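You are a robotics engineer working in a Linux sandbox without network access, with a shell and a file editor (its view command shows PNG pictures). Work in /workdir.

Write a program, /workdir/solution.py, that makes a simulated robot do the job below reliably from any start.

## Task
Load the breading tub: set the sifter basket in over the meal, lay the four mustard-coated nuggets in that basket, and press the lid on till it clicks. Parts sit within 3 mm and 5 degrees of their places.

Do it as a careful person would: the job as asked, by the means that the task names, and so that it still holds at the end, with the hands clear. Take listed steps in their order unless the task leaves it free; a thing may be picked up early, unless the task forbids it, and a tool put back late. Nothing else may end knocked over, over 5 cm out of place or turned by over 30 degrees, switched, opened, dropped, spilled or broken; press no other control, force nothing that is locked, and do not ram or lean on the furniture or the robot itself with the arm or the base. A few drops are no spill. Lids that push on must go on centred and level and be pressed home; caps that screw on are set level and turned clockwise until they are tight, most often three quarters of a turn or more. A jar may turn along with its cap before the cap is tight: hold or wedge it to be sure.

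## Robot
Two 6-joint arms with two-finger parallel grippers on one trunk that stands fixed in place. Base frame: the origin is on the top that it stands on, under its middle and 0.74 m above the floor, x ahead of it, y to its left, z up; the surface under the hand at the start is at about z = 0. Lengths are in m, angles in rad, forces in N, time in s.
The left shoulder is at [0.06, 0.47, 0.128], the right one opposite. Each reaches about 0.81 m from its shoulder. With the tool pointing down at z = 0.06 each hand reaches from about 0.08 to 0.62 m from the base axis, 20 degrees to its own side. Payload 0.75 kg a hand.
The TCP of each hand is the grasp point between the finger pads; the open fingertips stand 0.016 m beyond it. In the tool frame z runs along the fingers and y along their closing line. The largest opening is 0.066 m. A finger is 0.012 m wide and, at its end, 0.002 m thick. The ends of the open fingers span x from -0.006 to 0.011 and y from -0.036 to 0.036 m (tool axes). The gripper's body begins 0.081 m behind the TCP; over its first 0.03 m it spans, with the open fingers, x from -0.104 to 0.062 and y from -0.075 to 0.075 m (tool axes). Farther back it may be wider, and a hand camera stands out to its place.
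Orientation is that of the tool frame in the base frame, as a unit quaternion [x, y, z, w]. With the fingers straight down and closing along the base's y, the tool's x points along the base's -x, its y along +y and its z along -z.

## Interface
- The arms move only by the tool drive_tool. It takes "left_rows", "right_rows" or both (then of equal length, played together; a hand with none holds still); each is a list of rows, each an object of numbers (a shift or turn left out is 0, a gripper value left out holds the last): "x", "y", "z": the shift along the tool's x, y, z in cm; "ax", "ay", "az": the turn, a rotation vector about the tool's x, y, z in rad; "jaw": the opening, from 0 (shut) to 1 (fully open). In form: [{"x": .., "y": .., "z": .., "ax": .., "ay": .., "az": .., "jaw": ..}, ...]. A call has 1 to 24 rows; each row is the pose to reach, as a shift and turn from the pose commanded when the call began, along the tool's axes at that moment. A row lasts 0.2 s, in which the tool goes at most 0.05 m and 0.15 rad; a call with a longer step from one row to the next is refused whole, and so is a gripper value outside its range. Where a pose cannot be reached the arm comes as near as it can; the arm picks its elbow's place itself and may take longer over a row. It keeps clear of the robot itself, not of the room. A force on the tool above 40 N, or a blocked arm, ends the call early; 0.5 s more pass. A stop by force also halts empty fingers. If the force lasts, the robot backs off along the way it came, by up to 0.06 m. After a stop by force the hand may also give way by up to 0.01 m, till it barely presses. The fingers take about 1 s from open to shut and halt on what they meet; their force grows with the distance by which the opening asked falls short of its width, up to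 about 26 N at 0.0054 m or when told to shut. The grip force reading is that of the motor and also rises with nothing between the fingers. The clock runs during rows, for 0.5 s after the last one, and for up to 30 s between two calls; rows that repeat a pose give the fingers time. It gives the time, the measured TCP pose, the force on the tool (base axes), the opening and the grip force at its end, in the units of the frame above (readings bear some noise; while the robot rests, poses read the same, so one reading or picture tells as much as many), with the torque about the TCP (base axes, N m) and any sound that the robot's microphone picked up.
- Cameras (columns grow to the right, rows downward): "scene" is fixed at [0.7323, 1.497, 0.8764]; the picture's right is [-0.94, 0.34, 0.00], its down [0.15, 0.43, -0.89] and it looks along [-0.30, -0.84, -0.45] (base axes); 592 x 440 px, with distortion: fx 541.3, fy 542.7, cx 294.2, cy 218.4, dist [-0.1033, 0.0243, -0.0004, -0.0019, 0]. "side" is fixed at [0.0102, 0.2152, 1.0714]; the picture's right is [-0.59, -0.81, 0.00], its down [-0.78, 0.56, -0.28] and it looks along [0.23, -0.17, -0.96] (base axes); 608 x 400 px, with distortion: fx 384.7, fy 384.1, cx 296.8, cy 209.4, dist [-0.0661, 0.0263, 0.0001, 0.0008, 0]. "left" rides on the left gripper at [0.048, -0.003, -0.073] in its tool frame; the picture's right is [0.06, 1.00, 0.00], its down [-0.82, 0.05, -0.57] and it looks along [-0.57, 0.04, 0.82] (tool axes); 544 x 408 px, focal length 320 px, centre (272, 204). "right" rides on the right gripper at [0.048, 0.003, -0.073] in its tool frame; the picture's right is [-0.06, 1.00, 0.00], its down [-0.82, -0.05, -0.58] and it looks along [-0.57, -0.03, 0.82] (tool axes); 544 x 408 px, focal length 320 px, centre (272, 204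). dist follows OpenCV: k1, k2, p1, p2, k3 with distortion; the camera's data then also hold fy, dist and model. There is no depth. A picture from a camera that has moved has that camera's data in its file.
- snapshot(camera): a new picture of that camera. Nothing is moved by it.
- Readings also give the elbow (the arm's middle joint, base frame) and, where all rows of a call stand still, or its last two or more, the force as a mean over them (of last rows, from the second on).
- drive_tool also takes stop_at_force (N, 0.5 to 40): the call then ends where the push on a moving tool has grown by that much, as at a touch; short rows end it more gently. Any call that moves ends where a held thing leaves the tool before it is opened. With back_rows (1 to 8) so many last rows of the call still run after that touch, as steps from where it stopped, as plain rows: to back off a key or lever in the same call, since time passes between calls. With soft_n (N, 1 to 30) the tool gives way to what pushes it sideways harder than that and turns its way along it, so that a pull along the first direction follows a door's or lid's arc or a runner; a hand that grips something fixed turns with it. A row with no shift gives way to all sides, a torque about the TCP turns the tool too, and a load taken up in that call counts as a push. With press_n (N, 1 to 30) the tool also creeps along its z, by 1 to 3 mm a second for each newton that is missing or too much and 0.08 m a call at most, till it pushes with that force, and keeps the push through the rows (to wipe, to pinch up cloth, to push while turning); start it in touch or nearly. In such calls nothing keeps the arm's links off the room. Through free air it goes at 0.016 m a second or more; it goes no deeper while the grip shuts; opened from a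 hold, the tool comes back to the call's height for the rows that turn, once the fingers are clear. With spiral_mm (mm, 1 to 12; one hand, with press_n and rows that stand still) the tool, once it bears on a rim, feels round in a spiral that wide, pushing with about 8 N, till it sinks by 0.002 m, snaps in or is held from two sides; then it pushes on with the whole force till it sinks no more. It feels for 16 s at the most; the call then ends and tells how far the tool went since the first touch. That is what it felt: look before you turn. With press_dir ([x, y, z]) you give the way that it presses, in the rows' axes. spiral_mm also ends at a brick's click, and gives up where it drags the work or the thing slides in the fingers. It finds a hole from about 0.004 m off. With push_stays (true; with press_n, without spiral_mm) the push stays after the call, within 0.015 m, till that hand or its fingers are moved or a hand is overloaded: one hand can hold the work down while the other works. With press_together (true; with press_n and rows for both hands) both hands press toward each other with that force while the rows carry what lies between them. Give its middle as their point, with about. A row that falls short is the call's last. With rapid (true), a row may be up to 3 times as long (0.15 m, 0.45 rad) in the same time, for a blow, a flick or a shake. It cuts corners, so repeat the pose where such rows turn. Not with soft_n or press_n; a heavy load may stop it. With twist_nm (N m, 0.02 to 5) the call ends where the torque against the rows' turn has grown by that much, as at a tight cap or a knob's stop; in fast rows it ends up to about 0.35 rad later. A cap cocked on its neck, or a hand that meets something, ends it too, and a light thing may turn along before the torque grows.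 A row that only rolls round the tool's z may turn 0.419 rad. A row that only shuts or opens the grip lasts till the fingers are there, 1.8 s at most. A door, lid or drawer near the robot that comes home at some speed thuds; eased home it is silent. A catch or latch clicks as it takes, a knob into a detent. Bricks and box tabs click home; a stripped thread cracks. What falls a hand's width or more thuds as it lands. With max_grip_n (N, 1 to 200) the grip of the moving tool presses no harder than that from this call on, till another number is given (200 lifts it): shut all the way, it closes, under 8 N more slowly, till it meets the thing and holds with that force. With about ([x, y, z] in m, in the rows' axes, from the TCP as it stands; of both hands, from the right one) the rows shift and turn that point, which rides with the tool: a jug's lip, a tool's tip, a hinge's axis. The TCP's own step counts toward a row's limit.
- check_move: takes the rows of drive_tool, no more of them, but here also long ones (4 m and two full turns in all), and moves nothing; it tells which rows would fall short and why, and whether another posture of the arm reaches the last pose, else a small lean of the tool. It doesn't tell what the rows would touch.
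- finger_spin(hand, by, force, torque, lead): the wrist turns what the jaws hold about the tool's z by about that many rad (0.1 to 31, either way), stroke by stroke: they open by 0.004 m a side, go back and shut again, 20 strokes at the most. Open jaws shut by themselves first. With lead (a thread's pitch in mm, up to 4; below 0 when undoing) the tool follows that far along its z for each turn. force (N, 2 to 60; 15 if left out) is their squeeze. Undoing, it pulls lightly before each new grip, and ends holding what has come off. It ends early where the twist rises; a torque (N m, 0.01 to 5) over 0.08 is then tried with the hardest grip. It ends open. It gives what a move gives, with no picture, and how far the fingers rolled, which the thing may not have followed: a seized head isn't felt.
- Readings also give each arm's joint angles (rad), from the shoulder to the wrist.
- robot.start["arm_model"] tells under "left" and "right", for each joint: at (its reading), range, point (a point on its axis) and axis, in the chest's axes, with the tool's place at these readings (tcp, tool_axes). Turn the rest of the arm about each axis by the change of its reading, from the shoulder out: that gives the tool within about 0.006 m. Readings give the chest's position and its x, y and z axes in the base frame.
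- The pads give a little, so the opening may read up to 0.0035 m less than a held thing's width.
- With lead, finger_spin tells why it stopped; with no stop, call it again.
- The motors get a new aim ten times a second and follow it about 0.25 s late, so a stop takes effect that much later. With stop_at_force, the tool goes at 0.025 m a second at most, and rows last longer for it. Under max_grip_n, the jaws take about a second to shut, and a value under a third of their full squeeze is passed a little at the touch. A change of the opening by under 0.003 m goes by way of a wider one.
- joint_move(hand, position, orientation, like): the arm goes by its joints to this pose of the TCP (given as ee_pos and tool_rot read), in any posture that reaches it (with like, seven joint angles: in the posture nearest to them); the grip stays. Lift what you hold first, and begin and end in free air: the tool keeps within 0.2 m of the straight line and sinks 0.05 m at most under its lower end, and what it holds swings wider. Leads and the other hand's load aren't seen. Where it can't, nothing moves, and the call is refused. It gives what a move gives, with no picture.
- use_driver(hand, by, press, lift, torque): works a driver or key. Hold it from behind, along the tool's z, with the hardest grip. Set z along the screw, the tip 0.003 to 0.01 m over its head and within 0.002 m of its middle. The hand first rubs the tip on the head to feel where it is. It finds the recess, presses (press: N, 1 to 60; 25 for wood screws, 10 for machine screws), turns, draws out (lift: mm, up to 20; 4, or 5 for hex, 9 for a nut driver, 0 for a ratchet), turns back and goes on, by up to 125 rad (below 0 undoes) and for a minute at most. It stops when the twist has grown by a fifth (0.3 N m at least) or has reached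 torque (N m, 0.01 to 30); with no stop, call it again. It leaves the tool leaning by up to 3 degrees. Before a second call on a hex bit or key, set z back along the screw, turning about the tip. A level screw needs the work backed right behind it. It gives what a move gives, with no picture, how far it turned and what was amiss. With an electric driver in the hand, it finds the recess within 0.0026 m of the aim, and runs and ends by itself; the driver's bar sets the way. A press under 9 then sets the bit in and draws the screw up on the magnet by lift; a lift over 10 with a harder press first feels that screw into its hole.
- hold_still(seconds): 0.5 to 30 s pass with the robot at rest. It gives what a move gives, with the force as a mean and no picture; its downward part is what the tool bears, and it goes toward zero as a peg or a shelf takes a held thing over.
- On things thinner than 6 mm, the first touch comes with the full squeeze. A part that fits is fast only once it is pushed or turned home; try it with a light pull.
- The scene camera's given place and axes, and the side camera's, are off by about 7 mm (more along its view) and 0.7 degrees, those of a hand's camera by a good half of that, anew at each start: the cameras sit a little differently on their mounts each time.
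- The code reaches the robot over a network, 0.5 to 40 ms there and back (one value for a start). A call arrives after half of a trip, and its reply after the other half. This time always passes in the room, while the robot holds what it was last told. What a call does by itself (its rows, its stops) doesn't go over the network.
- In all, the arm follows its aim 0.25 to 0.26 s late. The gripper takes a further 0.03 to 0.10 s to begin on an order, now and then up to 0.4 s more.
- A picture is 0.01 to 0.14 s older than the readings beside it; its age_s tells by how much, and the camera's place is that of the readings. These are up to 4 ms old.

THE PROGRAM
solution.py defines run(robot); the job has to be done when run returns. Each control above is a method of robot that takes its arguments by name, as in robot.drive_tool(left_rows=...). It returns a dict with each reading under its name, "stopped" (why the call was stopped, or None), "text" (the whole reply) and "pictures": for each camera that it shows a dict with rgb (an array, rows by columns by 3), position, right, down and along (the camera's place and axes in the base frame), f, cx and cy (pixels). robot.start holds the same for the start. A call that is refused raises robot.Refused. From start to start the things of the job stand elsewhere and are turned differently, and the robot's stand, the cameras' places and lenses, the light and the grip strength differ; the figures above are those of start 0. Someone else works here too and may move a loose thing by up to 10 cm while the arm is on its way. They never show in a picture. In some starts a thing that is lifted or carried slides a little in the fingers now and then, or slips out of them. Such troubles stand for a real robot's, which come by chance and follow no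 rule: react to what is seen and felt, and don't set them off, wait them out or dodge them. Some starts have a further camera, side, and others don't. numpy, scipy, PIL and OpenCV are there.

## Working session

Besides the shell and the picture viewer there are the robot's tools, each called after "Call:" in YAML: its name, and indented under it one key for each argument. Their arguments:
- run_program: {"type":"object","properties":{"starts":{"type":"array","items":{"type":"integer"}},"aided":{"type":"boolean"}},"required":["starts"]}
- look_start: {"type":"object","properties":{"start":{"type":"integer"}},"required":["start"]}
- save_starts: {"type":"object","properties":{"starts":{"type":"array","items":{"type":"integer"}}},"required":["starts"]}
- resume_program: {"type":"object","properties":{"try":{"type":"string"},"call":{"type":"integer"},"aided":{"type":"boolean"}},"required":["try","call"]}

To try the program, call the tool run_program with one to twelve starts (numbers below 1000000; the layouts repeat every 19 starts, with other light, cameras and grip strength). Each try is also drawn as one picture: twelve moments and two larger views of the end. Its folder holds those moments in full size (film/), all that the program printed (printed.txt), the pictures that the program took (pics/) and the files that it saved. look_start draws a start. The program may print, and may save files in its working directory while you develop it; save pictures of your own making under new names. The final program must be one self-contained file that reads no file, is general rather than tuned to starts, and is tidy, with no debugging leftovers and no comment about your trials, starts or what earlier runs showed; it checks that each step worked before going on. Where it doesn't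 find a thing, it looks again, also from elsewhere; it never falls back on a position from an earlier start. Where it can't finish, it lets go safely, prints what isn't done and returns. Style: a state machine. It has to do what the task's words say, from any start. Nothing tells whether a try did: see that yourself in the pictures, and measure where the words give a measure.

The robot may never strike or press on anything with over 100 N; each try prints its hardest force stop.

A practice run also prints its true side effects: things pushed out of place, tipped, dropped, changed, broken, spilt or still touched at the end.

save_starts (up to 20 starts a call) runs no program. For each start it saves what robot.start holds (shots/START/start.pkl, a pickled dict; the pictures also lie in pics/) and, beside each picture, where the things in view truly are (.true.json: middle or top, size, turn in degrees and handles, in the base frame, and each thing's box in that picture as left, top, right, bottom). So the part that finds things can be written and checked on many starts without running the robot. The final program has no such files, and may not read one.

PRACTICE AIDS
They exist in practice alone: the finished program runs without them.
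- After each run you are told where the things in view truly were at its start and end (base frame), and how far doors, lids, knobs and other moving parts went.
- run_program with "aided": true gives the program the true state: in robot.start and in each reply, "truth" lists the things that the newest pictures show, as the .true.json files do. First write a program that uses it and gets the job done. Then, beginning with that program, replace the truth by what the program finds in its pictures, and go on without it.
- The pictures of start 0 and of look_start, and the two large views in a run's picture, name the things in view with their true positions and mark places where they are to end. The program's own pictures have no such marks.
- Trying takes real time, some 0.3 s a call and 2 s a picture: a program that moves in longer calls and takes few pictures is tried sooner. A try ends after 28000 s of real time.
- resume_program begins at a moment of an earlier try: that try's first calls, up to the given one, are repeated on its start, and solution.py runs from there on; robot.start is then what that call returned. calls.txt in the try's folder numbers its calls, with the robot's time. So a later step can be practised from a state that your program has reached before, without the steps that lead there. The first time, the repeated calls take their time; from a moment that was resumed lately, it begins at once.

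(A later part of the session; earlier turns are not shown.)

```bash
cd /workdir; cat src/30_vision.py src/35_food.py
```

```text
# ---------------------------------------------------------------- pictures

TIP_CORNERS = np.array([[0.0075, -1, 0.0155], [-0.0022, -1, 0.0155],
                        [0.0075, 1, 0.0155], [-0.0022, 1, 0.0155]])   # y in half openings


def disc(radius):
    return cv2.getStructuringElement(cv2.MORPH_ELLIPSE, (2 * radius + 1,) * 2)


class Picture:
    """A hand camera's picture, placed where the arm's readings say that it was taken."""

    def __init__(self, shot, mount=np.zeros(3)):
        self.rgb = np.ascontiguousarray(shot["rgb"])
        self.axes = Rotation.from_matrix([shot["right"], shot["down"], shot["along"]]).as_matrix()
        self.eye = shot["position"] + mount @ self.axes
        self.focal, self.middle = shot["f"], np.array([shot["cx"], shot["cy"]]) - 0.5
        red, green, blue = np.log(self.rgb.astype(np.float32) + 12).transpose(2, 0, 1)
        light = (red + green + blue) / 3
        self.maps = {"light": light, "white": np.minimum(red, blue), "red": red - green,
                     "grey": blue - red, "pink": red - 1.5 * green + 0.5 * blue + 0.25 * light}
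        yellow = ((green - blue > 0.8) & (red > green - 0.05) & (red - green < 0.6)).astype(np.uint8)
        dark = cv2.GaussianBlur(self.rgb, (0, 0), 0.7).max(2) < 62
        self.dark = cv2.morphologyEx(dark.astype(np.uint8), cv2.MORPH_OPEN, np.ones((5, 5)))
        labels, _ = ndimage.label(self.dark)
        border = np.r_[labels[150:, 0], labels[150:, -1], labels[-1]]
        robot = np.isin(labels, border[border > 0]).astype(np.uint8)
        self.open = np.pad(1 - cv2.dilate(robot, disc(3))[3:-3, 3:-3], 3)
        mustard = cv2.morphologyEx(cv2.morphologyEx(yellow, cv2.MORPH_OPEN, disc(2)), cv2.MORPH_CLOSE, disc(7))
        self.clear = self.open & ~cv2.dilate(mustard, disc(4))

    def seen_from(self, origin, frame):
        """The same picture, placed in other axes."""
        picture = copy.copy(self)
        picture.eye, picture.axes = (self.eye - origin) @ frame, self.axes @ frame
        return picture

    def project(self, points):
        seen = (points - self.eye) @ self.axes.T
        return seen[..., :2] / np.maximum(seen[..., 2:], 1e-3) * self.focal + self.middle

    def slopes(self, points, normals):
        """Pixels by which each point's image moves along its normal for a shift of the point."""
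        seen = (points - self.eye) @ self.axes.T
        depth = -(normals * seen[:, :2]).sum(1) / seen[:, 2]
        return np.c_[normals, depth] * (self.focal / seen[:, 2:]) @ self.axes

    def on_plane(self, pixels, z):
        rays = np.insert((np.asarray(pixels, float) - self.middle) / self.focal, 2, 1.0, axis=-1) @ self.axes
        return self.eye + rays * (z - self.eye[2]) / np.minimum(rays[..., 2:], -1e-3)

    @staticmethod
    def sample(image, pixels):
        flat = np.clip(pixels, -9, 9999).astype(np.float32).reshape(len(pixels), -1, 2)
        values = cv2.remap(image, flat, None, cv2.INTER_LINEAR, borderMode=cv2.BORDER_REPLICATE)
        return values.reshape(pixels.shape[:-1] + image.shape[2:])

    def shows(self, pixels, mustard=False):
        return self.sample(self.open if mustard else self.clear, pixels) > 0

    def plan_view(self, centre, half, cell):
        """A level grid round centre: its points and their pixels."""
        steps = np.arange(-half, half + cell / 2, cell)
        grid = centre + np.stack([*np.meshgrid(steps, steps), np.zeros((len(steps),) * 2)], -1)
        return grid, self.project(grid)


def camera_offset(picture, tcp, frame, opening):
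    """How far the camera sits off its given place, from the corners of the open fingertips."""
    labels, _ = ndimage.label(picture.dark)
    seen = []
    for sign, patch in ((1, labels[200:260, :120]), (-1, labels[200:260, -120:])):
        if not patch.any():
            return None
        rows, columns = np.nonzero(labels[:215] == np.bincount(patch[patch > 0]).argmax())
        for score in (0.6 * sign * columns - rows, sign * columns + 0.1 * rows):
            seen.append([columns[score.argmax()], rows[score.argmax()]])
    corners = tcp + TIP_CORNERS * [1, opening / 2, 1] @ frame.T
    shift = np.zeros(3)
    for _ in range(4):
        miss = (seen - picture.project(corners + shift)).ravel()
        slopes = picture.slopes(np.repeat(corners + shift, 2, 0), np.tile(np.eye(2), (4, 1)))
        shift += np.linalg.lstsq(slopes, miss, rcond=None)[0]
    return -picture.axes @ shift if np.abs(miss).max() < 5 and norm(shift) < 0.02 else None


# ---------------------------------------------------------------- round parts

@dataclass(frozen=True)
class Ring:
    """A circular edge of a part: the named map falls (sign 1) or rises on the way outward."""
    radius: float
    height: float
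    map: str
    sign: int = 1
    span: tuple = (-99.0, 99.0)   # outward slopes of the line of sight at which it is an edge
    fine: bool = False       # used only once the fit is close
    under: tuple = ()        # radius and height of an opening that it is seen through


@dataclass(frozen=True)
class Shape:
    name: str
    rings: tuple
    radius: float
    height: float
    grip_height: float = 0.0
    knob: float = 0.0        # the knob's diameter
    seat: float = 0.0        # height of its foot in the loaded tub


@dataclass
class Pose:
    """A round part: the middle of its foot and its axis; score is the share of edges found."""
    foot: np.ndarray
    axis: np.ndarray = field(default_factory=UP.copy)
    score: float = 0.0
    count: int = 0

    def up(self, height):
        return self.foot + height * self.axis

    @property
    def frame(self):
        return aligning(UP, self.axis)

    @property
    def tilt(self):
        return angle_between(self.axis, UP)


FAR, NEAR = (-99.0, 0.0), (0.0, 99.0)
RIM_Z, RIM_INNER, RIM_OUTER = 0.092, 0.0875, 0.0905
RIM = (Ring(0.0905, RIM_Z, "grey", 1, FAR), Ring(0.0875, 0.0917, "grey", -1, NEAR),
       Ring(0.0876, 0.0915, "grey", -1, (-0.9, 0.0), fine=True))
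FOOT = Ring(0.0764, 0.0025, "grey", 1, (0.4, 99.0))
MEAL = Ring(0.0756, 0.0224, "pink", under=(0.0775, 0.037))
TUB = Shape("tub", (MEAL, *RIM, FOOT), RIM_OUTER, RIM_Z)
GRID = tuple(Ring(0.0289 + 0.00943 * i + edge, 0.0039, "white", sign, fine=True, under=(0.0775, 0.028))
             for i in range(5) for edge, sign in ((0.0, 1), (0.0046, -1)))
BASKET = Shape("basket", (Ring(0.0825, 0.028, "white", 1, FAR), Ring(0.0825, 0.0015, "white", 1, NEAR),
                          Ring(0.0785, 0.0277, "white", -1), *GRID),
               0.0825, 0.048, grip_height=0.042, knob=0.023, seat=0.038)
LID = Shape("lid", (Ring(0.0948, 0.012, "red", 1, FAR), Ring(0.0946, -0.0015, "red", 1, NEAR),
                    Ring(0.0949, 0.0098, "light", 1, (0.25, 99.0), fine=True)),
            0.0975, 0.04, grip_height=0.033, knob=0.032, seat=0.085)


def ring_edges(picture, pose, ring, reach, hidden=None):
    """Search across a ring. Returns its points in the part's axes, their normals in the picture,
    the edge pixels, and which of them are real edges."""
    angles = np.linspace(0, 2 * np.pi, 120 if ring.radius > 0.072 else 45, endpoint=False)
    outward = np.c_[np.cos(angles), np.sin(angles), 0 * angles]
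    local = outward * ring.radius + UP * ring.height
    swing = pose.frame
    to_eye = (picture.eye - pose.foot) @ swing - local
    slope = (to_eye * outward).sum(1) / np.maximum(to_eye[:, 2], 0.01)
    keep = (ring.span[0] < slope) & (slope <= ring.span[1])
    if ring.under:
        passing = local + to_eye * (ring.under[1] - ring.height) / np.maximum(to_eye[:, 2:], 1e-4)
        keep &= np.hypot(passing[:, 0], passing[:, 1]) < ring.under[0]
    tangents = np.cross(UP, outward)
    points = pose.foot + local @ swing.T
    pixels = picture.project(points)
    keep &= picture.shows(pixels) & ((points - picture.eye) @ picture.axes[2] > 0.02)
    if hidden is not None:
        keep &= ~hidden(points)
    if not keep.any():
        return np.zeros((0, 3)), np.zeros((0, 2)), np.zeros((0, 2)), np.zeros(0, bool)
    local, points, pixels = local[keep], points[keep], pixels[keep]
    along = picture.project(points + 1e-4 * tangents[keep] @ swing.T) - pixels
    along /= np.linalg.norm(along, axis=1, keepdims=True)
    normals = along[:, ::-1] * [1, -1]
    normals *= np.sign((picture.slopes(points, normals) * (outward[keep] @ swing.T)).sum(1))[:, None]
    steps = np.arange(-reach - 1, reach + 1.1, 0.5)
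    comb = (pixels[:, None, None] + steps[:, None, None] * normals[:, None, None]
            + np.arange(-2, 3)[:, None] * along[:, None, None])
    profile = picture.sample(picture.maps[ring.map], comb).mean(2)
    fall = ndimage.gaussian_filter1d(ring.sign * (profile[:, :-2] - profile[:, 2:]), 1.0, axis=1)
    best = fall[:, 1:-1].argmax(1) + 1
    before, peak, after = (fall[np.arange(len(best)), best + i] for i in (-1, 0, 1))
    offset = steps[best + 1] + 0.25 * (before - after) / np.minimum(before - 2 * peak + after, -1e-6)
    real = (peak >= before) & (peak >= after) & (peak > 0.012)
    return local, normals, pixels + offset[:, None] * normals, real


def fit_rings(picture, rings, guess, reaches, slack=(0.1, 0.03, 0.15), hidden=None):
    """Fit a round part to its edges; slack is how far it may lie from guess: aside, up, tilted."""
    pose = Pose(guess.foot.copy(), guess.axis.copy())
    stiffness = 1 / np.array(slack)[[0, 0, 1, 2, 2]] ** 2
    for reach in reaches:
        used = [ring for ring in rings if reach <= 2.5 or not ring.fine]
        found = [ring_edges(picture, pose, ring, reach, hidden) for ring in used]
        local, normals, edges, real = (np.concatenate(part) for part in zip(*found))
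        if real.sum() < 15:
            return Pose(pose.foot, pose.axis)
        for scale in np.maximum(reach / np.array([2, 3, 4, 6, 8]), 0.35):
            arms = local @ pose.frame.T
            miss = ((edges - picture.project(pose.foot + arms)) * normals).sum(1)
            slopes = picture.slopes(pose.foot + arms, normals)
            jacobian = np.c_[slopes, np.cross(arms, slopes)[:, :2]]
            weights = real / (1 + (miss / scale) ** 2) ** 1.5
            back = np.r_[guess.foot - pose.foot, np.cross(pose.axis, guess.axis)[:2]]
            step = np.linalg.solve(jacobian.T * weights @ jacobian + np.diag(stiffness),
                                   jacobian.T @ (weights * miss) + stiffness * back)
            pose.foot, pose.axis = pose.foot + step[:3], turn([*step[3:], 0]) @ pose.axis
    pose.count = int((real & (np.abs(miss) < 0.9)).sum())
    pose.score = pose.count / len(real)
    return pose


def centre_votes(picture, name, centre, half, cell, order, profile):
    """Peaks (vote, point) near centre of how well the edges of a map, seen from above, point to there.

    Order 1 asks for a rise toward the point, order 4 for rings and spokes round it; profile weighs
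    the edges by their distance."""
    grid, pixels = picture.plan_view(centre, half + 0.11, cell)
    shown = ndimage.binary_erosion(picture.shows(pixels), iterations=2)
    rows, columns = np.gradient(cv2.GaussianBlur(picture.sample(picture.maps[name], pixels), (0, 0), 1.0))
    size = np.hypot(rows, columns)
    edges = np.exp(1j * order * np.arctan2(rows, columns)) * shown * size / (size + 0.012 * order)
    x, y = np.meshgrid(*[np.arange(-int(0.108 / cell), int(0.108 / cell) + 1) * cell] * 2)
    weights = profile(np.hypot(x, y))
    votes = signal.fftconvolve(edges, np.exp(-1j * order * np.arctan2(y, x)) * weights / weights.sum(), "same").real
    votes[np.linalg.norm(grid[..., :2] - centre[:2], axis=-1) > half] = 0
    peaks = (votes == ndimage.maximum_filter(votes, int(0.033 / cell))) & (votes > 0.09 / order)
    return list(zip(votes[peaks], grid[peaks]))


def strongest(peaks, count):
    return [point for _, point in sorted(peaks, key=lambda peak: -peak[0])[:count]]


def looks_like(picture, shape, pose):
    """Whether the colour inside the fitted outline suits the part."""
    points = pose.up(shape.rings[0].height) + np.array(
        [level(a) * r for a in np.linspace(0, 6.2, 40) for r in (0.03, 0.045, 0.06)]) @ pose.frame.T
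    pixels = picture.project(points)
    pixels = pixels[picture.shows(pixels)]
    if len(pixels) < 25:
        return False
    colours = np.log(picture.sample(picture.rgb, pixels) + 12.0)
    if shape is BASKET:
        brightest = colours[np.argsort(-colours[:, 2])[:len(colours) // 5]]
        return np.ptp(np.median(brightest, 0)) < 0.3 and colours[:, 2].std() > 0.1
    red, green, blue = np.median(colours, 0)
    return red - green > 0.6 if shape is LID else 0.05 < red - green < 0.5 and green - blue < 0.4


def round_guesses(picture, shape, near, half):
    """Ever wider tries at a part's pose, each good enough to begin a fine fit from."""
    yield near
    if shape is BASKET:
        floor = GRID[0].height
        peaks = centre_votes(picture, "white", near.up(floor), half + 0.02, 0.001, 4,
                             lambda r: (r > 0.02) & (r < 0.07))
        for point in strongest(peaks, 2):
            for rise in (0.0, 0.009, -0.009, 0.018, -0.018, 0.028, -0.028, 0.04, -0.04):
                yield Pose(picture.on_plane(picture.project(point), point[2] + rise) - floor * UP, near.axis)
    ring, peaks = shape.rings[0], []
    for rise in (0.0, 0.014, -0.014, 0.028):
        peaks += centre_votes(picture, ring.map, near.up(ring.height + rise), half + 0.02, 0.003, 1,
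                              lambda r: np.exp(-((r - ring.radius) / 0.005) ** 2))
    for point in [near.up(ring.height)] + strongest(peaks, 6):
        guess = Pose(point - ring.height * UP, near.axis)
        for reaches in ((8, 6), (20, 14, 10)):
            pose = fit_rings(picture, shape.rings, guess, reaches, (0.1, 0.015, 0.03))
            yield fit_rings(picture, shape.rings, pose, (7, 5), (0.1, 0.03, 0.05))


def find_round(picture, shape, near, half=0.05):
    """The best fit of a shape within half of a pose, or None."""
    best = None
    for guess in round_guesses(picture, shape, near, half):
        pose = fit_rings(picture, shape.rings, guess, (5, 3.5, 2.5, 2, 1.5))
        if (pose.score > 0.55 and pose.count > 40 and pose.tilt < 0.6 and -0.04 < pose.foot[2] < 0.2
                and looks_like(picture, shape, pose) and (best is None or pose.count > best.count)):
            best = pose
            if best.score > 0.75:
                break
    return best


def tub_round(picture, part, seat):
    """The tub's pose from its rim and foot, given a part that sits in it."""
    guess = Pose(part.up(-seat), part.axis)
    tub = fit_rings(picture, (*RIM, FOOT), guess, (6, 4, 2.5, 2, 1.5), (0.01, 0.002, 0.01))
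    return tub if tub.score > 0.4 and tub.count > 40 else None


# ---------------------------------------------------------------- nuggets and their dish

@dataclass(frozen=True)
class Outline:
    """A flat thing seen from above: a tapered superellipse at a height over its foot."""
    half_length: float
    half_width: float
    power: float
    taper: float
    height: float

    def points(self, count=60, grow=0.0):
        angles = np.linspace(0, 2 * np.pi, count, endpoint=False)
        circle = np.array([np.cos(angles), np.sin(angles)])
        x, y = circle / np.linalg.norm(circle, self.power, axis=0)
        return np.c_[x * (self.half_length + grow), y * (self.half_width * (1 - self.taper * x) + grow), 0 * x]

    def stencil(self, heading, cell, grow):
        size = int((np.hypot(self.half_length, self.half_width) + 0.008) / cell)
        corners = (self.points(grow=grow) @ turn(UP * heading).T)[:, :2] / cell + size
        blank = np.zeros((2 * size + 1,) * 2, np.uint8)
        return cv2.fillPoly(blank, [np.int32(corners * 16)], 255, cv2.LINE_AA, 4).astype(np.float32)

    def band(self, heading, cell, inner, outer):
        """Weights that sum to one over a band along the outline."""
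        weights = self.stencil(heading, cell, outer) - self.stencil(heading, cell, inner)
        return weights / weights.sum()


@dataclass
class Spot:
    """Where a flat thing lies, and how well its outline matched."""
    foot: np.ndarray
    heading: float
    score: float


NUGGET = Outline(0.0287, 0.0163, 3.4, 0.22, 0.0105)
DISH = Outline(0.1025, 0.1025, 10.0, 0.0, 0.028)


def best_spots(grid, responses, headings, threshold, spacing):
    """The peaks of a stack of responses, one for each heading, best first."""
    best = responses.max(0)
    peaks = np.argwhere((best == ndimage.maximum_filter(best, spacing)) & (best > threshold))
    spots = [Spot(grid[r, c], headings[responses[:, r, c].argmax()], best[r, c]) for r, c in peaks]
    return sorted(spots, key=lambda spot: -spot.score)


def nugget_cues(colours, shown, cell):
    """From a plan view: where mustard coat shows, and the light and shade that flat smears lack.

    Nuggets hold less blue than the table. The smears in the dish hold none, but hardly show in red."""
    red, green, blue = colours.transpose(2, 0, 1)
    blueness = blue / (green + 1)
    blueness /= np.median(np.r_[blueness[shown & (blueness > 0.6) & (blueness < 0.85)], 0.72])
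    warm = shown & (red > 1.05 * green) & (red < 1.9 * green) & (green > 35)
    coat = warm * np.interp(blueness, [0.12, 0.26, 0.6, 0.95], [0, 1, 1, 0])
    glare = cv2.morphologyEx(np.uint8(colours.min(2) > 215), cv2.MORPH_OPEN, disc(2))
    valid = np.float32(shown & (cv2.dilate(glare, disc(2)) == 0))
    layers = np.dstack([np.log(red + 8), np.minimum(blueness, 1.1), valid]) * valid[..., None]
    blurred = cv2.GaussianBlur(layers, (0, 0), 0.006 / cell)
    shade, tint, _ = ((layers - blurred / (blurred[..., 2:] + 1e-4)) * valid[..., None]).transpose(2, 0, 1)
    fringe = (cv2.dilate(np.uint8(warm & (blueness < 0.15)), disc(int(0.005 / cell))) > 0) & (np.abs(tint) > 0.15)
    stain = np.median(np.r_[shade[fringe] / tint[fringe], [-0.04] * 50])
    return np.float32(coat), np.float32(np.clip((shade - stain * tint) / 0.1, -1, 1))


def find_nuggets(picture, centre, half, heading=None, smears=True):
    """The nuggets within half of centre, which lies on what they rest on; best match first."""
    cell, turns = (0.001, 72) if half < 0.15 else (0.0015, 24)
    headings = np.linspace(-np.pi, np.pi, turns, endpoint=False)
    if heading is not None:
        headings = heading + np.linspace(-0.12, 0.12, 5)
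    grid, pixels = picture.plan_view(centre + NUGGET.height * UP, half + 0.04, cell)
    colours = picture.sample(cv2.GaussianBlur(picture.rgb, (0, 0), 0.7).astype(np.float32), pixels)
    coat, relief = nugget_cues(colours, picture.shows(pixels, True), cell)
    core = disc(int(0.0135 / cell))
    likely = (cv2.filter2D(coat, -1, core / core.sum()) > 0.35) & (np.abs(grid - centre)[..., :2].max(-1) < half)
    cue, edge = (relief + 0.6 * coat, -0.001) if smears else (1.4 * cv2.morphologyEx(coat, cv2.MORPH_CLOSE, disc(2)), 0.001)
    kernels = [NUGGET.band(turned, cell, -0.014, edge - 0.001) - NUGGET.band(turned, cell, edge, edge + 0.0035)
               for turned in headings]
    responses = np.array([likely * cv2.filter2D(cue, -1, kernel) for kernel in kernels])
    spots = []
    for spot in best_spots(grid - NUGGET.height * UP, responses, headings, 0.55, int(0.04 / cell)):
        if all(apart(spot.foot, other.foot) > 0.028 for other in spots):
            spots.append(spot)
    return spots


def find_dish(picture, centre, half, focus):
    """The glass dish within half of centre, by the dark line of its rim, fitted best near focus."""
    cell, headings = 0.0015, np.arange(-0.78, 0.78, 0.025)
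    grid, pixels = picture.plan_view(at_height(centre, DISH.height), half + 0.125, cell)
    shade = picture.sample(cv2.GaussianBlur(np.log(picture.rgb[..., 0] + np.float32(8)), (0, 0), 0.6), pixels)
    line = np.minimum(cv2.morphologyEx(shade, cv2.MORPH_BLACKHAT, disc(3)) / 0.2, 1)
    line *= ndimage.binary_erosion(picture.shows(pixels), iterations=2)
    line *= np.interp(np.linalg.norm((grid - focus)[..., :2], axis=-1), [0.06, 0.12], [2.5, 1])
    kernels = [2 * DISH.band(turned, cell, -0.0025, 0.0025) - 2 * DISH.band(turned, cell, -0.008, 0.008)
               for turned in headings]
    responses = np.array([cv2.filter2D(line, -1, kernel) for kernel in kernels])
    spots = best_spots(grid - DISH.height * UP, responses, headings, 0.2, 9)
    return spots[0] if spots else None
```

```bash
cd /workdir; cat src/40_plan.py; cat dev/hook.py dev/lib.py show.py
```

```text
# ---------------------------------------------------------------- room for the hand

PAD_X, TIP_Z = 0.0027, 0.0165         # the middle of the pads and their ends, in the tool's axes
CAMERA = np.array([0.048, 0.0, -0.073])
BODY = np.array([[x, y, -0.075] for x in (-0.036, 0.036) for y in (-0.08, -0.04, 0.0, 0.04, 0.08)]
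                + [[x, y, z] for x, z in ((0.068, -0.075), (-0.07, -0.075), (-0.11, -0.075), (-0.136, -0.11),
                                          (-0.136, -0.16), (-0.04, -0.2), (0.04, -0.2)) for y in (-0.03, 0.03)])
BASKET_FLOOR, BASKET_INNER, POST = 0.004, 0.0785, 0.0115


def leaning(heading, lean):
    return tool_frame(heading, lean * level(heading)[:2])


def vantage(target, distance, slant, heading, ahead):
    """The tool's pose that shows target from slant off the vertical, ahead (rad) of the fingers."""
    frame = leaning(heading, slant - ahead)
    return target - distance * (np.sin(slant) * level(heading) - np.cos(slant) * UP) - frame @ CAMERA, frame


def hand_points(opening):
    """Points on the outside of the hand, in the tool's axes; the first ten are its fingertips."""
    return np.array([[PAD_X + across * (0.005 + 0.21 * rise),
                      side * (opening / 2 + outer * min(0.002 + 0.36 * rise, 0.026)), TIP_Z - rise]
                     for rise in (0, 0.006, 0.012, 0.018, 0.024, 0.032, 0.04, 0.05, 0.065, 0.08)
                     for side in (1, -1) for across, outer in ((1, 0), (1, 1), (0, 1), (-1, 1), (-1, 0))]
                    + BODY.tolist())


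def radius_from(points, centre):
    return np.hypot(points[..., 0] - centre[0], points[..., 1] - centre[1])


def off_cylinder(points, centre, radius, top):
    return np.maximum(radius_from(points, centre) - radius, points[..., 2] - top)


def off_box(points, spot, half_length, half_width, corner):
    """How far points lie outside a rounded rectangle, seen from above."""
    beyond = np.abs((points - spot.foot) @ turn(UP * spot.heading))[..., :2] - [half_length, half_width] + corner
    return np.linalg.norm(np.maximum(beyond, 0), axis=-1) + np.minimum(beyond.max(-1), 0) - corner


def off_nugget(points, nugget):
    return np.maximum(off_box(points, nugget, 0.029, 0.017, 0.012), points[..., 2] - nugget.foot[2] - 0.021)


def beyond_rim(points, dish):
    return off_box(points, dish, DISH.half_length, DISH.half_width, 0.024)


def off_dish(points, dish):
    """Distance from the dish's flared wall, for points that come down from above."""
    beyond, below = beyond_rim(points, dish), DISH.height - points[..., 2]
    return np.maximum.reduce([beyond - 0.002, -beyond - 0.003 - 0.45 * below, -below])


def off_robot(points, arm):
    return np.minimum(off_cylinder(points, arm.shoulder, 0.108, 0.09), off_cylinder(points, np.zeros(3), 0.06, 2.0))


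def off_far_side(points, target):
    """The far side of the table isn't mapped, so the hand keeps from reaching low past its target."""
    return np.maximum(max(0.45, target[0] + 0.04) + 0.6 * points[..., 2] - points[..., 0], points[..., 2] - 0.21)


def tightness(clearance, wanted):
    return (np.maximum(wanted - clearance, 0) / 0.003) ** 2


@dataclass
class Reach:
    """A planned pose of a hand."""
    cost: float
    position: np.ndarray
    frame: np.ndarray
    opening: float
    clearance: float

    def back(self, distance):
        return self.position - distance * self.frame[:, 2]


def nugget_grasps(arm, nugget, room):
    """Ways to take a nugget across or end to end, cheapest first; room gives the clearance of points."""
    ways = []
    across = itertools.product((0, 2), (0, 0.2, -0.2, 0.4, -0.4), (0.066, 0.056, 0.048, 0.042))
    for quarter, twist, opening in [*across, (1, 0, 0.066), (3, 0, 0.066)]:
        heading = nugget.heading + quarter * np.pi / 2 + twist
        play = (opening - (0.056 if quarter % 2 else 0.03 + 0.012 * abs(twist))) / 2
        slides = np.array([0.0] if quarter % 2 else [-0.003, -0.01, 0.004])
        hand = hand_points(opening) - [PAD_X, 0, 0]
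        for pitch, roll in itertools.product(np.arange(-4, 5) * 0.17, (0, 0.12, -0.12)):
            frame = tool_frame(heading, (pitch * level(heading) + roll * level(heading + np.pi / 2))[:2])
            points = hand @ frame.T
            lift = (0.004 - NUGGET.height - points[:10, 2].min()) / frame[2, 2]
            middles = nugget.foot + NUGGET.height * UP + np.outer(slides, level(nugget.heading)) + lift * frame[:, 2]
            for slide, middle, clearance in zip(slides, middles, room(middles[:, None] + points).min(1)):
                cost = (tightness(clearance, 0.009) + tightness(play, 0.011) / 2 + (pitch / 0.4) ** 2
                        + (roll / 0.11) ** 2 + (twist / 0.25) ** 2 + ((slide + 0.003) / 0.008) ** 2
                        + (wrap(heading - arm.azimuth(middle)) / 2.2) ** 2 + 2 * (quarter % 2)
                        + 10 * (OPENING - opening))
                ways.append(Reach(cost, middle - PAD_X * frame[:, 0], frame, opening, clearance))
    return sorted(ways, key=lambda way: way.cost)


def free_quarters(nuggets, first):
    """Bearings of the basket's empty quarters; the nuggets in it set how the quarters lie."""
    taken = np.array([bearing(nugget.foot) for nugget in nuggets])
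    quarters = (np.angle(np.exp(4j * taken).sum()) / 4 if nuggets else first) + np.arange(4) * np.pi / 2
    gaps = np.array([np.abs(wrap(taken - quarter)).min(initial=np.pi) for quarter in quarters])
    return quarters[gaps >= min(0.7, gaps.max())]


def nugget_places(held, opening, outward, quarters, headings, nuggets, wall):
    """Ways to lay the held nugget in the basket, cheapest first, from the middle of the basket's foot.

    held is the nugget's middle and axes in the tool's axes, outward the bearing away from the arm's
    shoulder and wall the middle of the tub's foot."""
    middle, axes = held
    body = np.r_[NUGGET.points(20), NUGGET.points(10, -0.007) - NUGGET.height * UP] @ axes.T
    points = np.r_[body, hand_points(opening) - middle]
    spots = [(quarter, offset, level(quarter + offset) * radius) for quarter in quarters
             for offset in (0, 0.15, -0.15) for radius in np.arange(0.041, 0.053, 0.0015)]
    quarter, offset, middles = map(np.array, zip(*spots))
    ways = []
    for heading, upright, lean in itertools.product(headings, (0, 0.6), (0, 0.12, 0.24, 0.36, 0.5)):
        frame = turn(UP * heading) @ axes.T
        frame = turn(upright * turn_vector(aligning(frame[:, 2], -UP))) @ frame
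        frame = turn(-lean * level(outward + np.pi / 2)) @ frame
        turned = points @ frame.T
        middles[:, 2] = BASKET_FLOOR + 0.002 - turned[:40, 2].min()
        cloud = middles[:, None] + turned
        radii, heights = radius_from(cloud, np.zeros(3)), cloud[..., 2]
        room = [off_cylinder(cloud, np.zeros(3), POST, BASKET.height), np.maximum(BASKET_INNER - radii, heights - 0.028),
                np.maximum(RIM_INNER - radius_from(cloud, wall), heights - wall[2] - RIM_Z)]
        clearance = np.min(room + [off_nugget(cloud, nugget) + 0.002 for nugget in nuggets], axis=(0, 2))
        stray = np.abs(wrap(np.arctan2(cloud[:, :20, 1], cloud[:, :20, 0]) - quarter[:, None])).max(1)
        costs = (tightness(clearance, 0.009) + (offset / 0.15) ** 2 + (np.maximum(stray - 0.7, 0) / 0.1) ** 2
                 + (angle_between(frame @ axes[:, 2], UP) / 0.22) ** 2
                 + (wrap(heading_and_lean(frame)[0] - outward) / 2.2) ** 2)
        ways += [Reach(costs[i], middles[i] - frame @ middle, frame, opening, clearance[i])
                 for i in np.argsort(costs)[:40]]
    return sorted(ways, key=lambda way: way.cost)


# ================= development hook
import pickle, sys, time as _time
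np.set_printoptions(precision=1,suppress=True,linewidth=200)
LOG=[]; TRUTH={}; NUG=[]; NAMES={'tub':'breading tub','basket':'sifter basket','lid':'breading tub lid'}; TAG=['']; JOB=[]; VERB=1
def mm(v): return np.round(np.asarray(v)*1000,1)
def say(*a): print('   [%d]'%(len(LOG)-1),*a)
def note_truth(r):
    NUG[:]=[t for t in r.get('truth') or [] if 'nugget' in t['name']]
    for t in r.get('truth') or []:
        if 'nugget' not in t['name']: TRUTH[t['name']]=t
def true_foot(name):
    t=TRUTH.get(NAMES[name]); return at_height(t['centre'],t['foot_top_z'][0]) if t else np.full(3,np.nan)
def trel(name): return ('true',mm(true_foot(name)-true_foot('tub')),TRUTH.get(NAMES[name],{}).get('tilt')) if TRUTH else ()
def install(job):
    rig=job.rig; robot=rig.robot; note_truth(robot.start); snap=robot.snapshot; JOB[:]=[job]
    def snapshot(camera):
        r=snap(camera=camera); note_truth(r)
        arm=getattr(rig,camera,None); f=sys._getframe(2); names=[]
        while f and len(names)<3: names.append(f.f_code.co_name); f=f.f_back
        LOG.append(dict(cam=camera,shot=r['pictures'][camera],truth=r.get('truth'),tag=TAG[0]+' '+names[0],last={k:v for k,v in rig.reply.items() if k not in('pictures','arm_model')},mount=arm and arm.mount,load=job.load and (job.load.arm.name,job.load.middle.copy(),job.load.axes.copy()),tub=job.tub,parts={k.name:v for k,v in job.parts.items()}))
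        return r
    robot.snapshot=snapshot
def wrap_(owner,name,after):
    g=globals() if owner is None else None
    f=g[name] if g else getattr(owner,name)
    def w(*a,**k):
        r=f(*a,**k); after(r,*a,**k); return r
    if g: g[name]=w
    else: setattr(owner,name,w)
wrap_(Job,'__init__',lambda r,job,robot: install(job))
def _state(name):
    f=getattr(Job,name)
    def w(job):
        TAG[0]=name; print(name.upper(),'t=%.0f'%job.rig.reply['time'],'cpu %.0f'%_time.process_time()); return f(job)
    setattr(Job,name,w)
for _s in State:
    if _s is not State.END: _state(_s.name.lower())
def _tub(r,job,*a):
    if not r: return say('no tub')
    say('tub',mm(job.tub.foot),'%.2f'%job.tub.score,[s.name for s in job.inside],*((mm(job.basket_offset()[0]),'tilt %.1f'%np.degrees(job.basket_offset()[1]),*trel('basket'),'laid',['%.0f@%.0f s%.2f'%(norm(n.foot[:2])*1e3,np.degrees(bearing(n.foot)),n.score) for n in job.laid]) if BASKET in job.inside and BASKET in job.parts else ()))
wrap_(Job,'read_tub',_tub)
def _round(r,pic,shape,near,half=0):
    job=JOB[0]; c=sys._getframe(2).f_code.co_name
    if c=='servo' and r: say(shape.name,'seen',mm((r.foot-job.tub.foot)@job.tub.frame),'tilt %.1f s%.2f'%(np.degrees(angle_between(r.axis,job.tub.axis)),r.score),*trel(shape.name))
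    elif c!='read_tub': say(c,shape.name,*((mm(r.foot),'tilt %.1f s%.2f n%d'%(np.degrees(r.tilt),r.score,r.count)) if r else ('none',)))
wrap_(None,'find_round',_round)
wrap_(None,'find_nuggets',lambda r,*a,**k: sys._getframe(2).f_code.co_name!='nuggets_in' and say(sys._getframe(2).f_code.co_name,['%s %.0f s%.2f'%(mm(n.foot[:2]),np.degrees(n.heading),n.score) for n in r]))
wrap_(None,'find_dish',lambda r,*a,**k: say('dish',r and ('%s %.0f s%.2f'%(mm(r.foot[:2]),np.degrees(r.heading),r.score))))
def _way(w):
    if w is None: return 'none'
    h,l=heading_and_lean(w.frame); return '%s head %.0f lean %s open %.0f clear %.1f cost %.1f'%(mm(w.position),np.degrees(h),np.degrees(l),w.opening*1e3,w.clearance*1e3,w.cost)
wrap_(Job,'choose_grasp',lambda r,*a: say('grasp',r[0].name,_way(r[1])))
wrap_(Job,'choose_place',lambda r,*a: say('place',_way(r)))
wrap_(Arm,'lower',lambda r,arm,p,f: say('lower',arm.name,'short',mm(r),'miss',mm(arm.position-p),arm.reading('wrist_force')))
wrap_(Arm,'grip',lambda r,arm,o,**k: o==0 and say('grip',arm.name,mm(arm.width),arm.reading('gripper_force')))
def _call(r,rig,control,**k):
    if r.get('heard') or r.get('stopped'): say('heard',r.get('heard'),'stopped',r.get('stopped'))
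    if TAG[0]=='press_lid' and JOB[0].load: a=JOB[0].load.arm; say('press',mm(a.position),a.reading('wrist_force'))
wrap_(Rig,'call',_call)
_run=run
def run(robot):
    try: _run(robot)
    finally: pickle.dump([{k:(dict(v.__dict__) if isinstance(v,Pose) else {a:dict(b.__dict__) for a,b in v.items()} if k=='parts' else v) for k,v in e.items()} for e in LOG],open('log.pkl','wb'))
import glob, pickle, json, numpy as np, cv2, time
np.set_printoptions(precision=1,suppress=True,linewidth=170)
exec(''.join(open(f).read() for f in sorted(glob.glob('/workdir/src/*.py'))))
def startpic(d,h,mount=np.zeros(3)):
    return mkpic(d['pictures'][h],mount,d,h)
def mkpic(shot,mount,l,h):
    p=Picture(shot,mount); p.tcp=np.array(l[h+'_ee_pos']); p.frame=Rotation.from_quat(l[h+'_tool_rot']).as_matrix(); return p
def overlay(pic,items,s=1):
    im=cv2.resize(pic.rgb[:,:,::-1].copy(),None,fx=s,fy=s,interpolation=cv2.INTER_CUBIC)
    for rings,pose in items:
        for rg in rings:
            if rg.under: continue
            l,n,e,real=ring_edges(pic,pose,rg,1.5)
            if not len(l): continue
            u=pic.project(pose.foot+l@aligning(UP,pose.axis).T)
            for a,b,r in zip(u,e,real): cv2.circle(im,tuple(((a+.5)*s-.5).round().astype(int)),0 if s==1 else 1,(255,0,0) if r and norm(a-b)<.9 else (0,0,255),-1)
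    return im
def sheet(ims,cols,out='/workdir/tmp/a.png'):
    ims=list(ims)
    while len(ims)%cols: ims.append(np.zeros_like(ims[0]))
    cv2.imwrite(out,np.vstack([np.hstack(ims[i:i+cols]) for i in range(0,len(ims),cols)]))
NAMES={'tub':'breading tub','basket':'sifter basket','lid':'breading tub lid'}
def loadlog(run):
    out=[]
    for e in pickle.load(open(glob.glob(f'/workdir/runs/{run}*/log.pkl')[0],'rb')):
        h=e['cam']; l=e['last']
        e['pic']=mkpic(e['shot'],e['mount'],l,h)
        out.append(e)
    return out
def tfoot(e,name):
    t=[t for t in e['truth'] if t['name']==NAMES[name]]
    return at_height(t[0]['centre'],t[0]['foot_top_z'][0]) if t else None
def label(im,t): im=im.copy(); cv2.putText(im,t,(4,400),0,.5,(0,255,255),1); return im
import sys
exec(open('/workdir/dev/lib.py').read())
L=pickle.load(open(glob.glob(f'/workdir/runs/{sys.argv[1]}*/log.pkl')[0],'rb'))
idx=[int(i) for i in sys.argv[2:]] or range(len(L))
ims=[label(L[i]['shot']['rgb'][:,:,::-1],f"{i} {L[i]['cam']} {L[i]['tag']}") for i in idx]
cols=3 if len(ims)<=9 else 4 if len(ims)<=16 else 6
if cols>3: ims=[cv2.resize(i,None,fx=3/cols,fy=3/cols,interpolation=cv2.INTER_AREA) for i in ims]
sheet(ims,min(cols,len(ims)))
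```

```bash
cd /workdir; sed -n 1,330p src/50_job.py
```

```text
# ---------------------------------------------------------------- the job

NUGGETS = 4
CARRY_Z = 0.16            # a hand this high passes over everything, with its load
DISH_FLOOR = 0.005
LOOKOUTS = [np.array([x, y, 0.0]) for x, y in ((0.3, -0.36), (0.28, -0.08), (0.28, 0.16), (0.32, 0.42),
                                               (0.44, -0.48), (0.44, -0.2), (0.17, -0.25), (0.17, 0.08),
                                               (0.42, 0.1), (0.25, -0.56), (0.3, 0.58))]


class State(Enum):
    GET_READY, ASSESS, TAKE_BASKET, SET_BASKET, TAKE_NUGGET, LAY_NUGGET, TAKE_LID, SET_LID, PRESS_LID, \
        HAND_OVER, RECOVER, GIVE_UP, WITHDRAW, END = range(14)


@dataclass
class Load:
    """What a hand holds: its middle and its level axes in the tool's axes, and the grip's width."""
    arm: Arm
    kind: object
    middle: np.ndarray
    axes: np.ndarray
    width: float

    @property
    def held(self):
        return self.arm.width > 0.4 * self.width and self.arm.width < OPENING - 0.002

    def level_frame(self, heading):
        """The tool's axes that hold it level with the camera looking toward heading."""
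        return turn(UP * (heading - heading_and_lean(self.axes.T)[0])) @ self.axes.T


class Job:
    """The states of the job; each returns the next one or raises Setback."""

    def __init__(self, robot):
        self.rig = Rig(robot)
        self.load = None
        self.tub = self.dish = None
        self.parts = {}           # basket and lid, as last seen
        self.inside = set()       # those of them that are in or on the tub
        self.laid = []            # nuggets in the basket, from the middle of its foot
        self.loose = []           # nuggets elsewhere
        self.missed = []          # grasps that failed
        self.settings = 0         # how often the basket was set down in the tub
        self.clicked = False

    # ------------------------------------------------------------ getting about

    def rise(self, arm):
        if arm.position[2] < CARRY_Z - 0.012:
            for z in (min(arm.position[2] + 0.06, CARRY_Z), CARRY_Z):
                arm.move(arm.nearest(at_height(arm.position, z), arm.frame), speed=0.1)

    def travel(self, arm, position, frame):
        """Up, across and down."""
        self.rise(arm)
        if position[2] < CARRY_Z - 0.012:
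            arm.move(arm.nearest(at_height(position, CARRY_Z), frame), frame)
        arm.move(position, frame)

    def park(self, arm):
        heading = -0.15 * np.sign(arm.shoulder[1])
        loaded = self.load and self.load.arm is arm
        frame = self.load.level_frame(heading) if loaded else tool_frame(heading)
        position = arm.nearest(at_height(arm.shoulder + 0.32 * level(heading), CARRY_Z + 0.02), frame)
        if norm(arm.position - position) > 0.03:
            self.travel(arm, position, frame)

    def free_arms(self, point):
        """The empty hands, the nearer to point first."""
        arms = [arm for arm in self.rig.arms if not (self.load and self.load.arm is arm)]
        return sorted(arms, key=lambda arm: apart(arm.shoulder, point))

    def view(self, arms, target, distance, swing=0.0, ahead=0.33):
        """A picture of target from as steeply above as one of the arms can take it, or None."""
        for slant, arm, aside in itertools.product((0.12, 0.25, 0.4, 0.55, 0.7, 0.85), arms, (1.0, 0.5, 0.0)):
            heading = arm.azimuth(target) + aside * swing
            position, frame = vantage(target, distance, slant, heading, ahead)
            hand = position + hand_points(OPENING) @ frame.T
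            if (position[2] > CARRY_Z - 0.012 and arm.reaches(position, frame, 0.02)
                    and min(off_robot(hand, arm).min(), off_far_side(hand, np.zeros(3)).min()) > 0.01):
                self.park(self.rig.other(arm))
                self.travel(arm, position, frame)
                return arm.look()
        return None

    def search(self, last, distance):
        """Pictures with the point that each is aimed at: of where a thing last was, then of everywhere."""
        if last is not None:
            for swing, farther in ((0.0, 0.0), (0.5, 0.07)):
                picture = self.view(self.free_arms(last), last, distance + farther, swing)
                if picture:
                    yield picture, at_height(last, 0.0), 0.13
        for swing in (0.0, -0.6):
            for target in sorted(LOOKOUTS, key=lambda point: 0 if last is None else apart(point, last)):
                picture = self.view(self.free_arms(target), target, 0.37, swing, 0.36)
                if picture:
                    yield picture, target, 0.27

    # ------------------------------------------------------------ looking at things

    def read_tub(self, picture, near, half):
        """Find the tub in a picture and note what is in it; returns whether it was found."""
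        for shape in sorted((TUB, BASKET, LID), key=lambda shape: shape not in (self.inside or {TUB})):
            pose = find_round(picture, shape, Pose(near + shape.seat * UP), half)
            if pose and shape is TUB:
                self.tub, self.inside, self.laid = pose, set(), []
                return True
            if pose and pose.foot[2] > 0.6 * shape.seat:
                tub = tub_round(picture, pose, shape.seat) if shape is BASKET else None
                self.tub = tub or Pose(at_height(pose.up(-shape.seat), 0.0))
                self.parts[shape] = pose
                self.inside = {BASKET} if shape is BASKET else self.inside | {LID}
                if shape is BASKET:
                    self.laid = self.nuggets_in(picture, pose)
                return True
        return False

    @staticmethod
    def nuggets_in(picture, basket):
        nuggets = find_nuggets(picture.seen_from(basket.foot, basket.frame), BASKET_FLOOR * UP, 0.07, smears=False)
        return [nugget for nugget in nuggets if norm(nugget.foot[:2]) < 0.072]

    def nuggets_outside(self, picture, centre, half):
        """The nuggets in a picture that are on the table or in the dish."""
        nuggets = find_nuggets(picture, at_height(centre, DISH_FLOOR / 2), half)
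        sights = [picture.on_plane(picture.project(nugget.foot + NUGGET.height * UP), 0.052) for nugget in nuggets]
        return [nugget for nugget, sight in zip(nuggets, sights)
                if apart(sight, self.tub.foot) > 0.085 and nugget.foot[0] < 0.62]

    def basket_offset(self):
        """The basket's foot from its seat in the tub, and its tilt."""
        basket = self.parts[BASKET]
        return (basket.foot - self.tub.up(BASKET.seat)) @ self.tub.frame, angle_between(basket.axis, self.tub.axis)

    def room(self, arm, target, nuggets=(), dish=None):
        """A function that gives the clearance of points from the things on the table."""
        cylinders = [(self.tub.foot, RIM_OUTER + 0.006, RIM_Z + 0.004)] if apart(self.tub.foot, target) > 0.05 else []
        cylinders += [(pose.foot, shape.radius + 0.006, shape.height) for shape, pose in self.parts.items()
                      if shape not in self.inside and apart(pose.foot, target) > 0.05]

        def clearance(points):
            return np.min([off_robot(points, arm) + 0.004, off_far_side(points, target) + 0.004,
                           *(off_cylinder(points, *cylinder) for cylinder in cylinders),
                           *(off_nugget(points, nugget) for nugget in nuggets),
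                           *([off_dish(points, dish)] if dish else [])], axis=0)
        return clearance

    # ------------------------------------------------------------ states: deciding

    def get_ready(self):
        for arm in self.rig.arms:
            arm.reset_aim()
            arm.look()
            self.park(arm)
        return State.ASSESS

    def assess(self):
        """Look into the tub and choose the next step from what is in it."""
        last = at_height(self.tub.foot, 0.05) if self.tub else None
        pictures = self.search(last, 0.25) if self.tub else self.search(LOOKOUTS[1], 0.37)
        if not any(self.read_tub(picture, near, half) for picture, near, half in pictures):
            raise Setback("the tub isn't to be seen")
        if last is None or apart(last, self.tub.foot) > 0.04:
            return State.ASSESS
        if LID in self.inside:
            return State.WITHDRAW if self.clicked else State.TAKE_LID
        self.clicked = False
        if BASKET not in self.inside:
            return State.TAKE_BASKET
        offset, tilt = self.basket_offset()
        askew = norm(offset[:2]) > (0.002 if self.settings < 4 else 0.0028) and len(self.laid) in (0, NUGGETS)
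        if askew or tilt > 0.08 or offset[2] > 0.008:
            return State.TAKE_BASKET
        return State.TAKE_NUGGET if len(self.laid) < NUGGETS else State.TAKE_LID

    # ------------------------------------------------------------ states: basket and lid

    def lean_at_tub(self, arm, shape):
        """The least lean with which this arm can bring the part into the tub, or None."""
        outward = arm.azimuth(self.tub.foot)
        for spare, lean in itertools.product((0.05, 0.03, 0.016), np.arange(0.2, 0.66, 0.05)):
            if all(arm.reaches(at_height(self.tub.foot, z + shape.grip_height), leaning(outward, lean), spare)
                   for z in (shape.seat, 0.11)):
                return lean
        return None

    def knob_grasp(self, arm, shape, knob, lean):
        """Tool axes with this lean for taking a knob, or None."""
        room = self.room(arm, knob)
        for swing in sorted(np.arange(-2.4, 2.5, 0.4) * np.sign(arm.shoulder[1]) - 0.01, key=abs):
            frame = leaning(arm.azimuth(knob) + swing, lean)
            if (arm.reaches(knob, frame, 0.02) and arm.reaches(knob - 0.14 * frame[:, 2], frame, 0.02)
                    and room(knob + hand_points(OPENING) @ frame.T).min() > 0.008):
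                return frame
        return None

    def take_round(self, shape):
        if shape not in self.inside:
            last = self.parts[shape].foot if shape in self.parts else LOOKOUTS[2 if shape is BASKET else 3]
            self.parts.pop(shape, None)
            for picture, near, half in self.search(last, 0.34):
                pose = find_round(picture, shape, Pose(near), half + 0.08)
                if pose:
                    self.parts[shape] = pose
                    break
            else:
                raise Setback(f"the {shape.name} isn't to be seen")
        pose = self.parts[shape]
        knob = pose.up(shape.grip_height)
        ways = [(arm, self.lean_at_tub(arm, shape)) for arm in self.free_arms(knob)]
        ways = [way for way in ways if way[1]] + [(arm, lean) for arm, _ in ways for lean in (0.2, 0.5, -0.2)]
        for arm, lean in ways:
            frame = self.knob_grasp(arm, shape, knob, lean)
            if frame is not None:
                break
        else:
            raise Setback(f"neither hand can reach the {shape.name}")
        self.park(self.rig.other(arm))
        self.travel(arm, knob - 0.14 * frame[:, 2], frame)
        sightings = []
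        for distance in (0.07, 0.035):
            pose = find_round(arm.look(), shape, pose, 0.1)
            if pose is None or apart(pose.up(shape.grip_height), knob) > 0.04:
                raise Setback(f"the {shape.name} isn't where it was")
            self.parts[shape], knob = pose, pose.up(shape.grip_height)
            sightings.append(knob)
            arm.move(knob - distance * frame[:, 2], frame, speed=0.1)
        knob = knob + np.clip(sightings[1] - sightings[0], -0.008, 0.008)
        arm.move(knob - 0.025 * frame[:, 2], frame, speed=0.06, jaw=shape.knob + 0.028, within=0.0025)
        if arm.lower(knob, frame) > 0.008:
            raise Setback(f"the fingers met the {shape.name}'s knob")
        arm.grip(0, max_grip_n=200)
        if abs(arm.width - shape.knob) > 0.004:
            raise Setback(f"the fingers missed the {shape.name}'s knob")
        self.load = Load(arm, shape, -shape.grip_height * frame.T @ pose.axis, frame.T @ pose.frame, arm.width)
        if shape not in self.inside:
            del self.parts[shape]

    def take_basket(self):
        self.take_round(BASKET)
        return State.SET_BASKET

    def take_lid(self):
        self.take_round(LID)
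        return State.SET_LID

    def post_watcher(self, watcher, holder_hand):
        """Put the free hand where its camera sees the tub from the side, clear of the other hand."""
        target = at_height(self.tub.foot, RIM_Z)
        for distance, swing in itertools.product((0.3, 0.34, 0.38, 0.43), (0.0, 0.2, -0.2, 0.4, -0.4, 0.6, -0.6)):
            position, frame = vantage(target, distance, 0.87, watcher.azimuth(target) + swing, 0.45)
            hand = position + hand_points(OPENING) @ frame.T
            if (watcher.reaches(position, frame, 0.015) and off_robot(hand, watcher).min() > 0.02
                    and np.linalg.norm(hand[:, None] - holder_hand, axis=-1).min() > 0.07):
                return self.travel(watcher, position, frame)
        raise Setback("the free hand finds no place to watch from")

    def bring_to_tub(self, steps):
        """Lead the held part down through steps of (height of its foot, error allowed) in the other
        hand's view. Returns the part's last offset from its seat, or None if the tub is out of reach."""
        holder, shape = self.load.arm, self.load.kind
        watcher, in_tub = self.rig.other(holder), shape in self.inside
        frame = holder.frame if in_tub else self.load.level_frame(holder.azimuth(self.tub.foot))
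        if not in_tub:
            if not holder.reaches(at_height(self.tub.foot, 0.105 + shape.grip_height), frame, 0.006):
                return None
            self.park(holder)
        self.post_watcher(watcher, at_height(self.tub.foot, 0.13) + hand_points(0.03) @ frame.T)
        picture, last = watcher.look(), self.tub
        if in_tub:
            part = find_round(picture, shape, self.parts[shape], 0.05)
            self.tub = (part and tub_round(picture, part, shape.seat)) or self.tub
        elif not self.read_tub(picture, at_height(last.foot, 0.0), 0.13):
            self.assess()
        if not in_tub and apart(last.foot, self.tub.foot) > 0.035:
            return self.bring_to_tub(steps)
        base = fit_rings(picture, [FOOT], self.tub, (2.5, 2, 1.5), (0.01, 1e-4, 1e-4))
        if in_tub:
            steps = steps[-4:]
        else:
            self.travel(holder, holder.nearest(at_height(self.tub.foot, CARRY_Z + 0.005), frame), frame)
        return self.servo(steps, watcher, base)

    def servo(self, steps, watcher, base):
        holder, shape, tub = self.load.arm, self.load.kind, self.tub
        steps, error, tries = list(steps), np.zeros(3), 0
        while tries < 24:
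            tries += 1
            picture = watcher.look()
            foot = fit_rings(picture, [FOOT], base, (4, 2.5, 2, 1.5), (0.01, 1e-4, 1e-4))
            if foot.count < 0.5 * base.count:
                raise Setback("the tub has moved")
            seat = tub.up(shape.seat) + foot.foot - base.foot
            expected = holder.position + holder.frame @ self.load.middle
            part = find_round(picture, shape, Pose(expected + error, tub.axis), 0.05)
            if part is None:
                raise Setback(f"the held {shape.name} isn't to be seen")
            error = part.foot - expected
            offset, tilt = (part.foot - seat) @ tub.frame, angle_between(part.axis, tub.axis)
            self.load.axes = holder.frame.T @ aligning(UP, part.axis @ tub.frame)
            height, allowed = steps[0]
            if norm(offset[:2]) < allowed + tries * 3e-5 and tilt < 0.02 and offset[2] + shape.seat < height + 0.003:
                steps.pop(0)
                if not steps:
                    return offset
                height = steps[0][0]
            levelling = aligning(part.axis @ tub.frame, UP)
            shift = (seat - part.up(shape.grip_height)) @ tub.frame + (height - shape.seat + shape.grip_height) * UP
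            frame = levelling @ holder.frame
            stopped = holder.follow(holder.route(holder.nearest(holder.position + shift, frame), frame, 0.05),
                                    learn=height > shape.seat + 0.002)
            if stopped:
                raise Setback(f"the {holder.name} hand was stopped ({stopped})")
        raise Setback(f"the {shape.name} won't line up with the tub")

    def let_go(self, opening):
        """Open a little, leave upward, then open wide."""
        arm, self.load = self.load.arm, None
        arm.grip(opening)
        self.rise(arm)
        arm.grip(OPENING)

    def set_basket(self):
        steps = [(0.106, 0.0025), (0.07, 0.003), (0.054, 0.002), (0.046, 0.0012), (0.041, 0.0009), (0.0385, 0.001)]
        if self.bring_to_tub(steps) is None:
```

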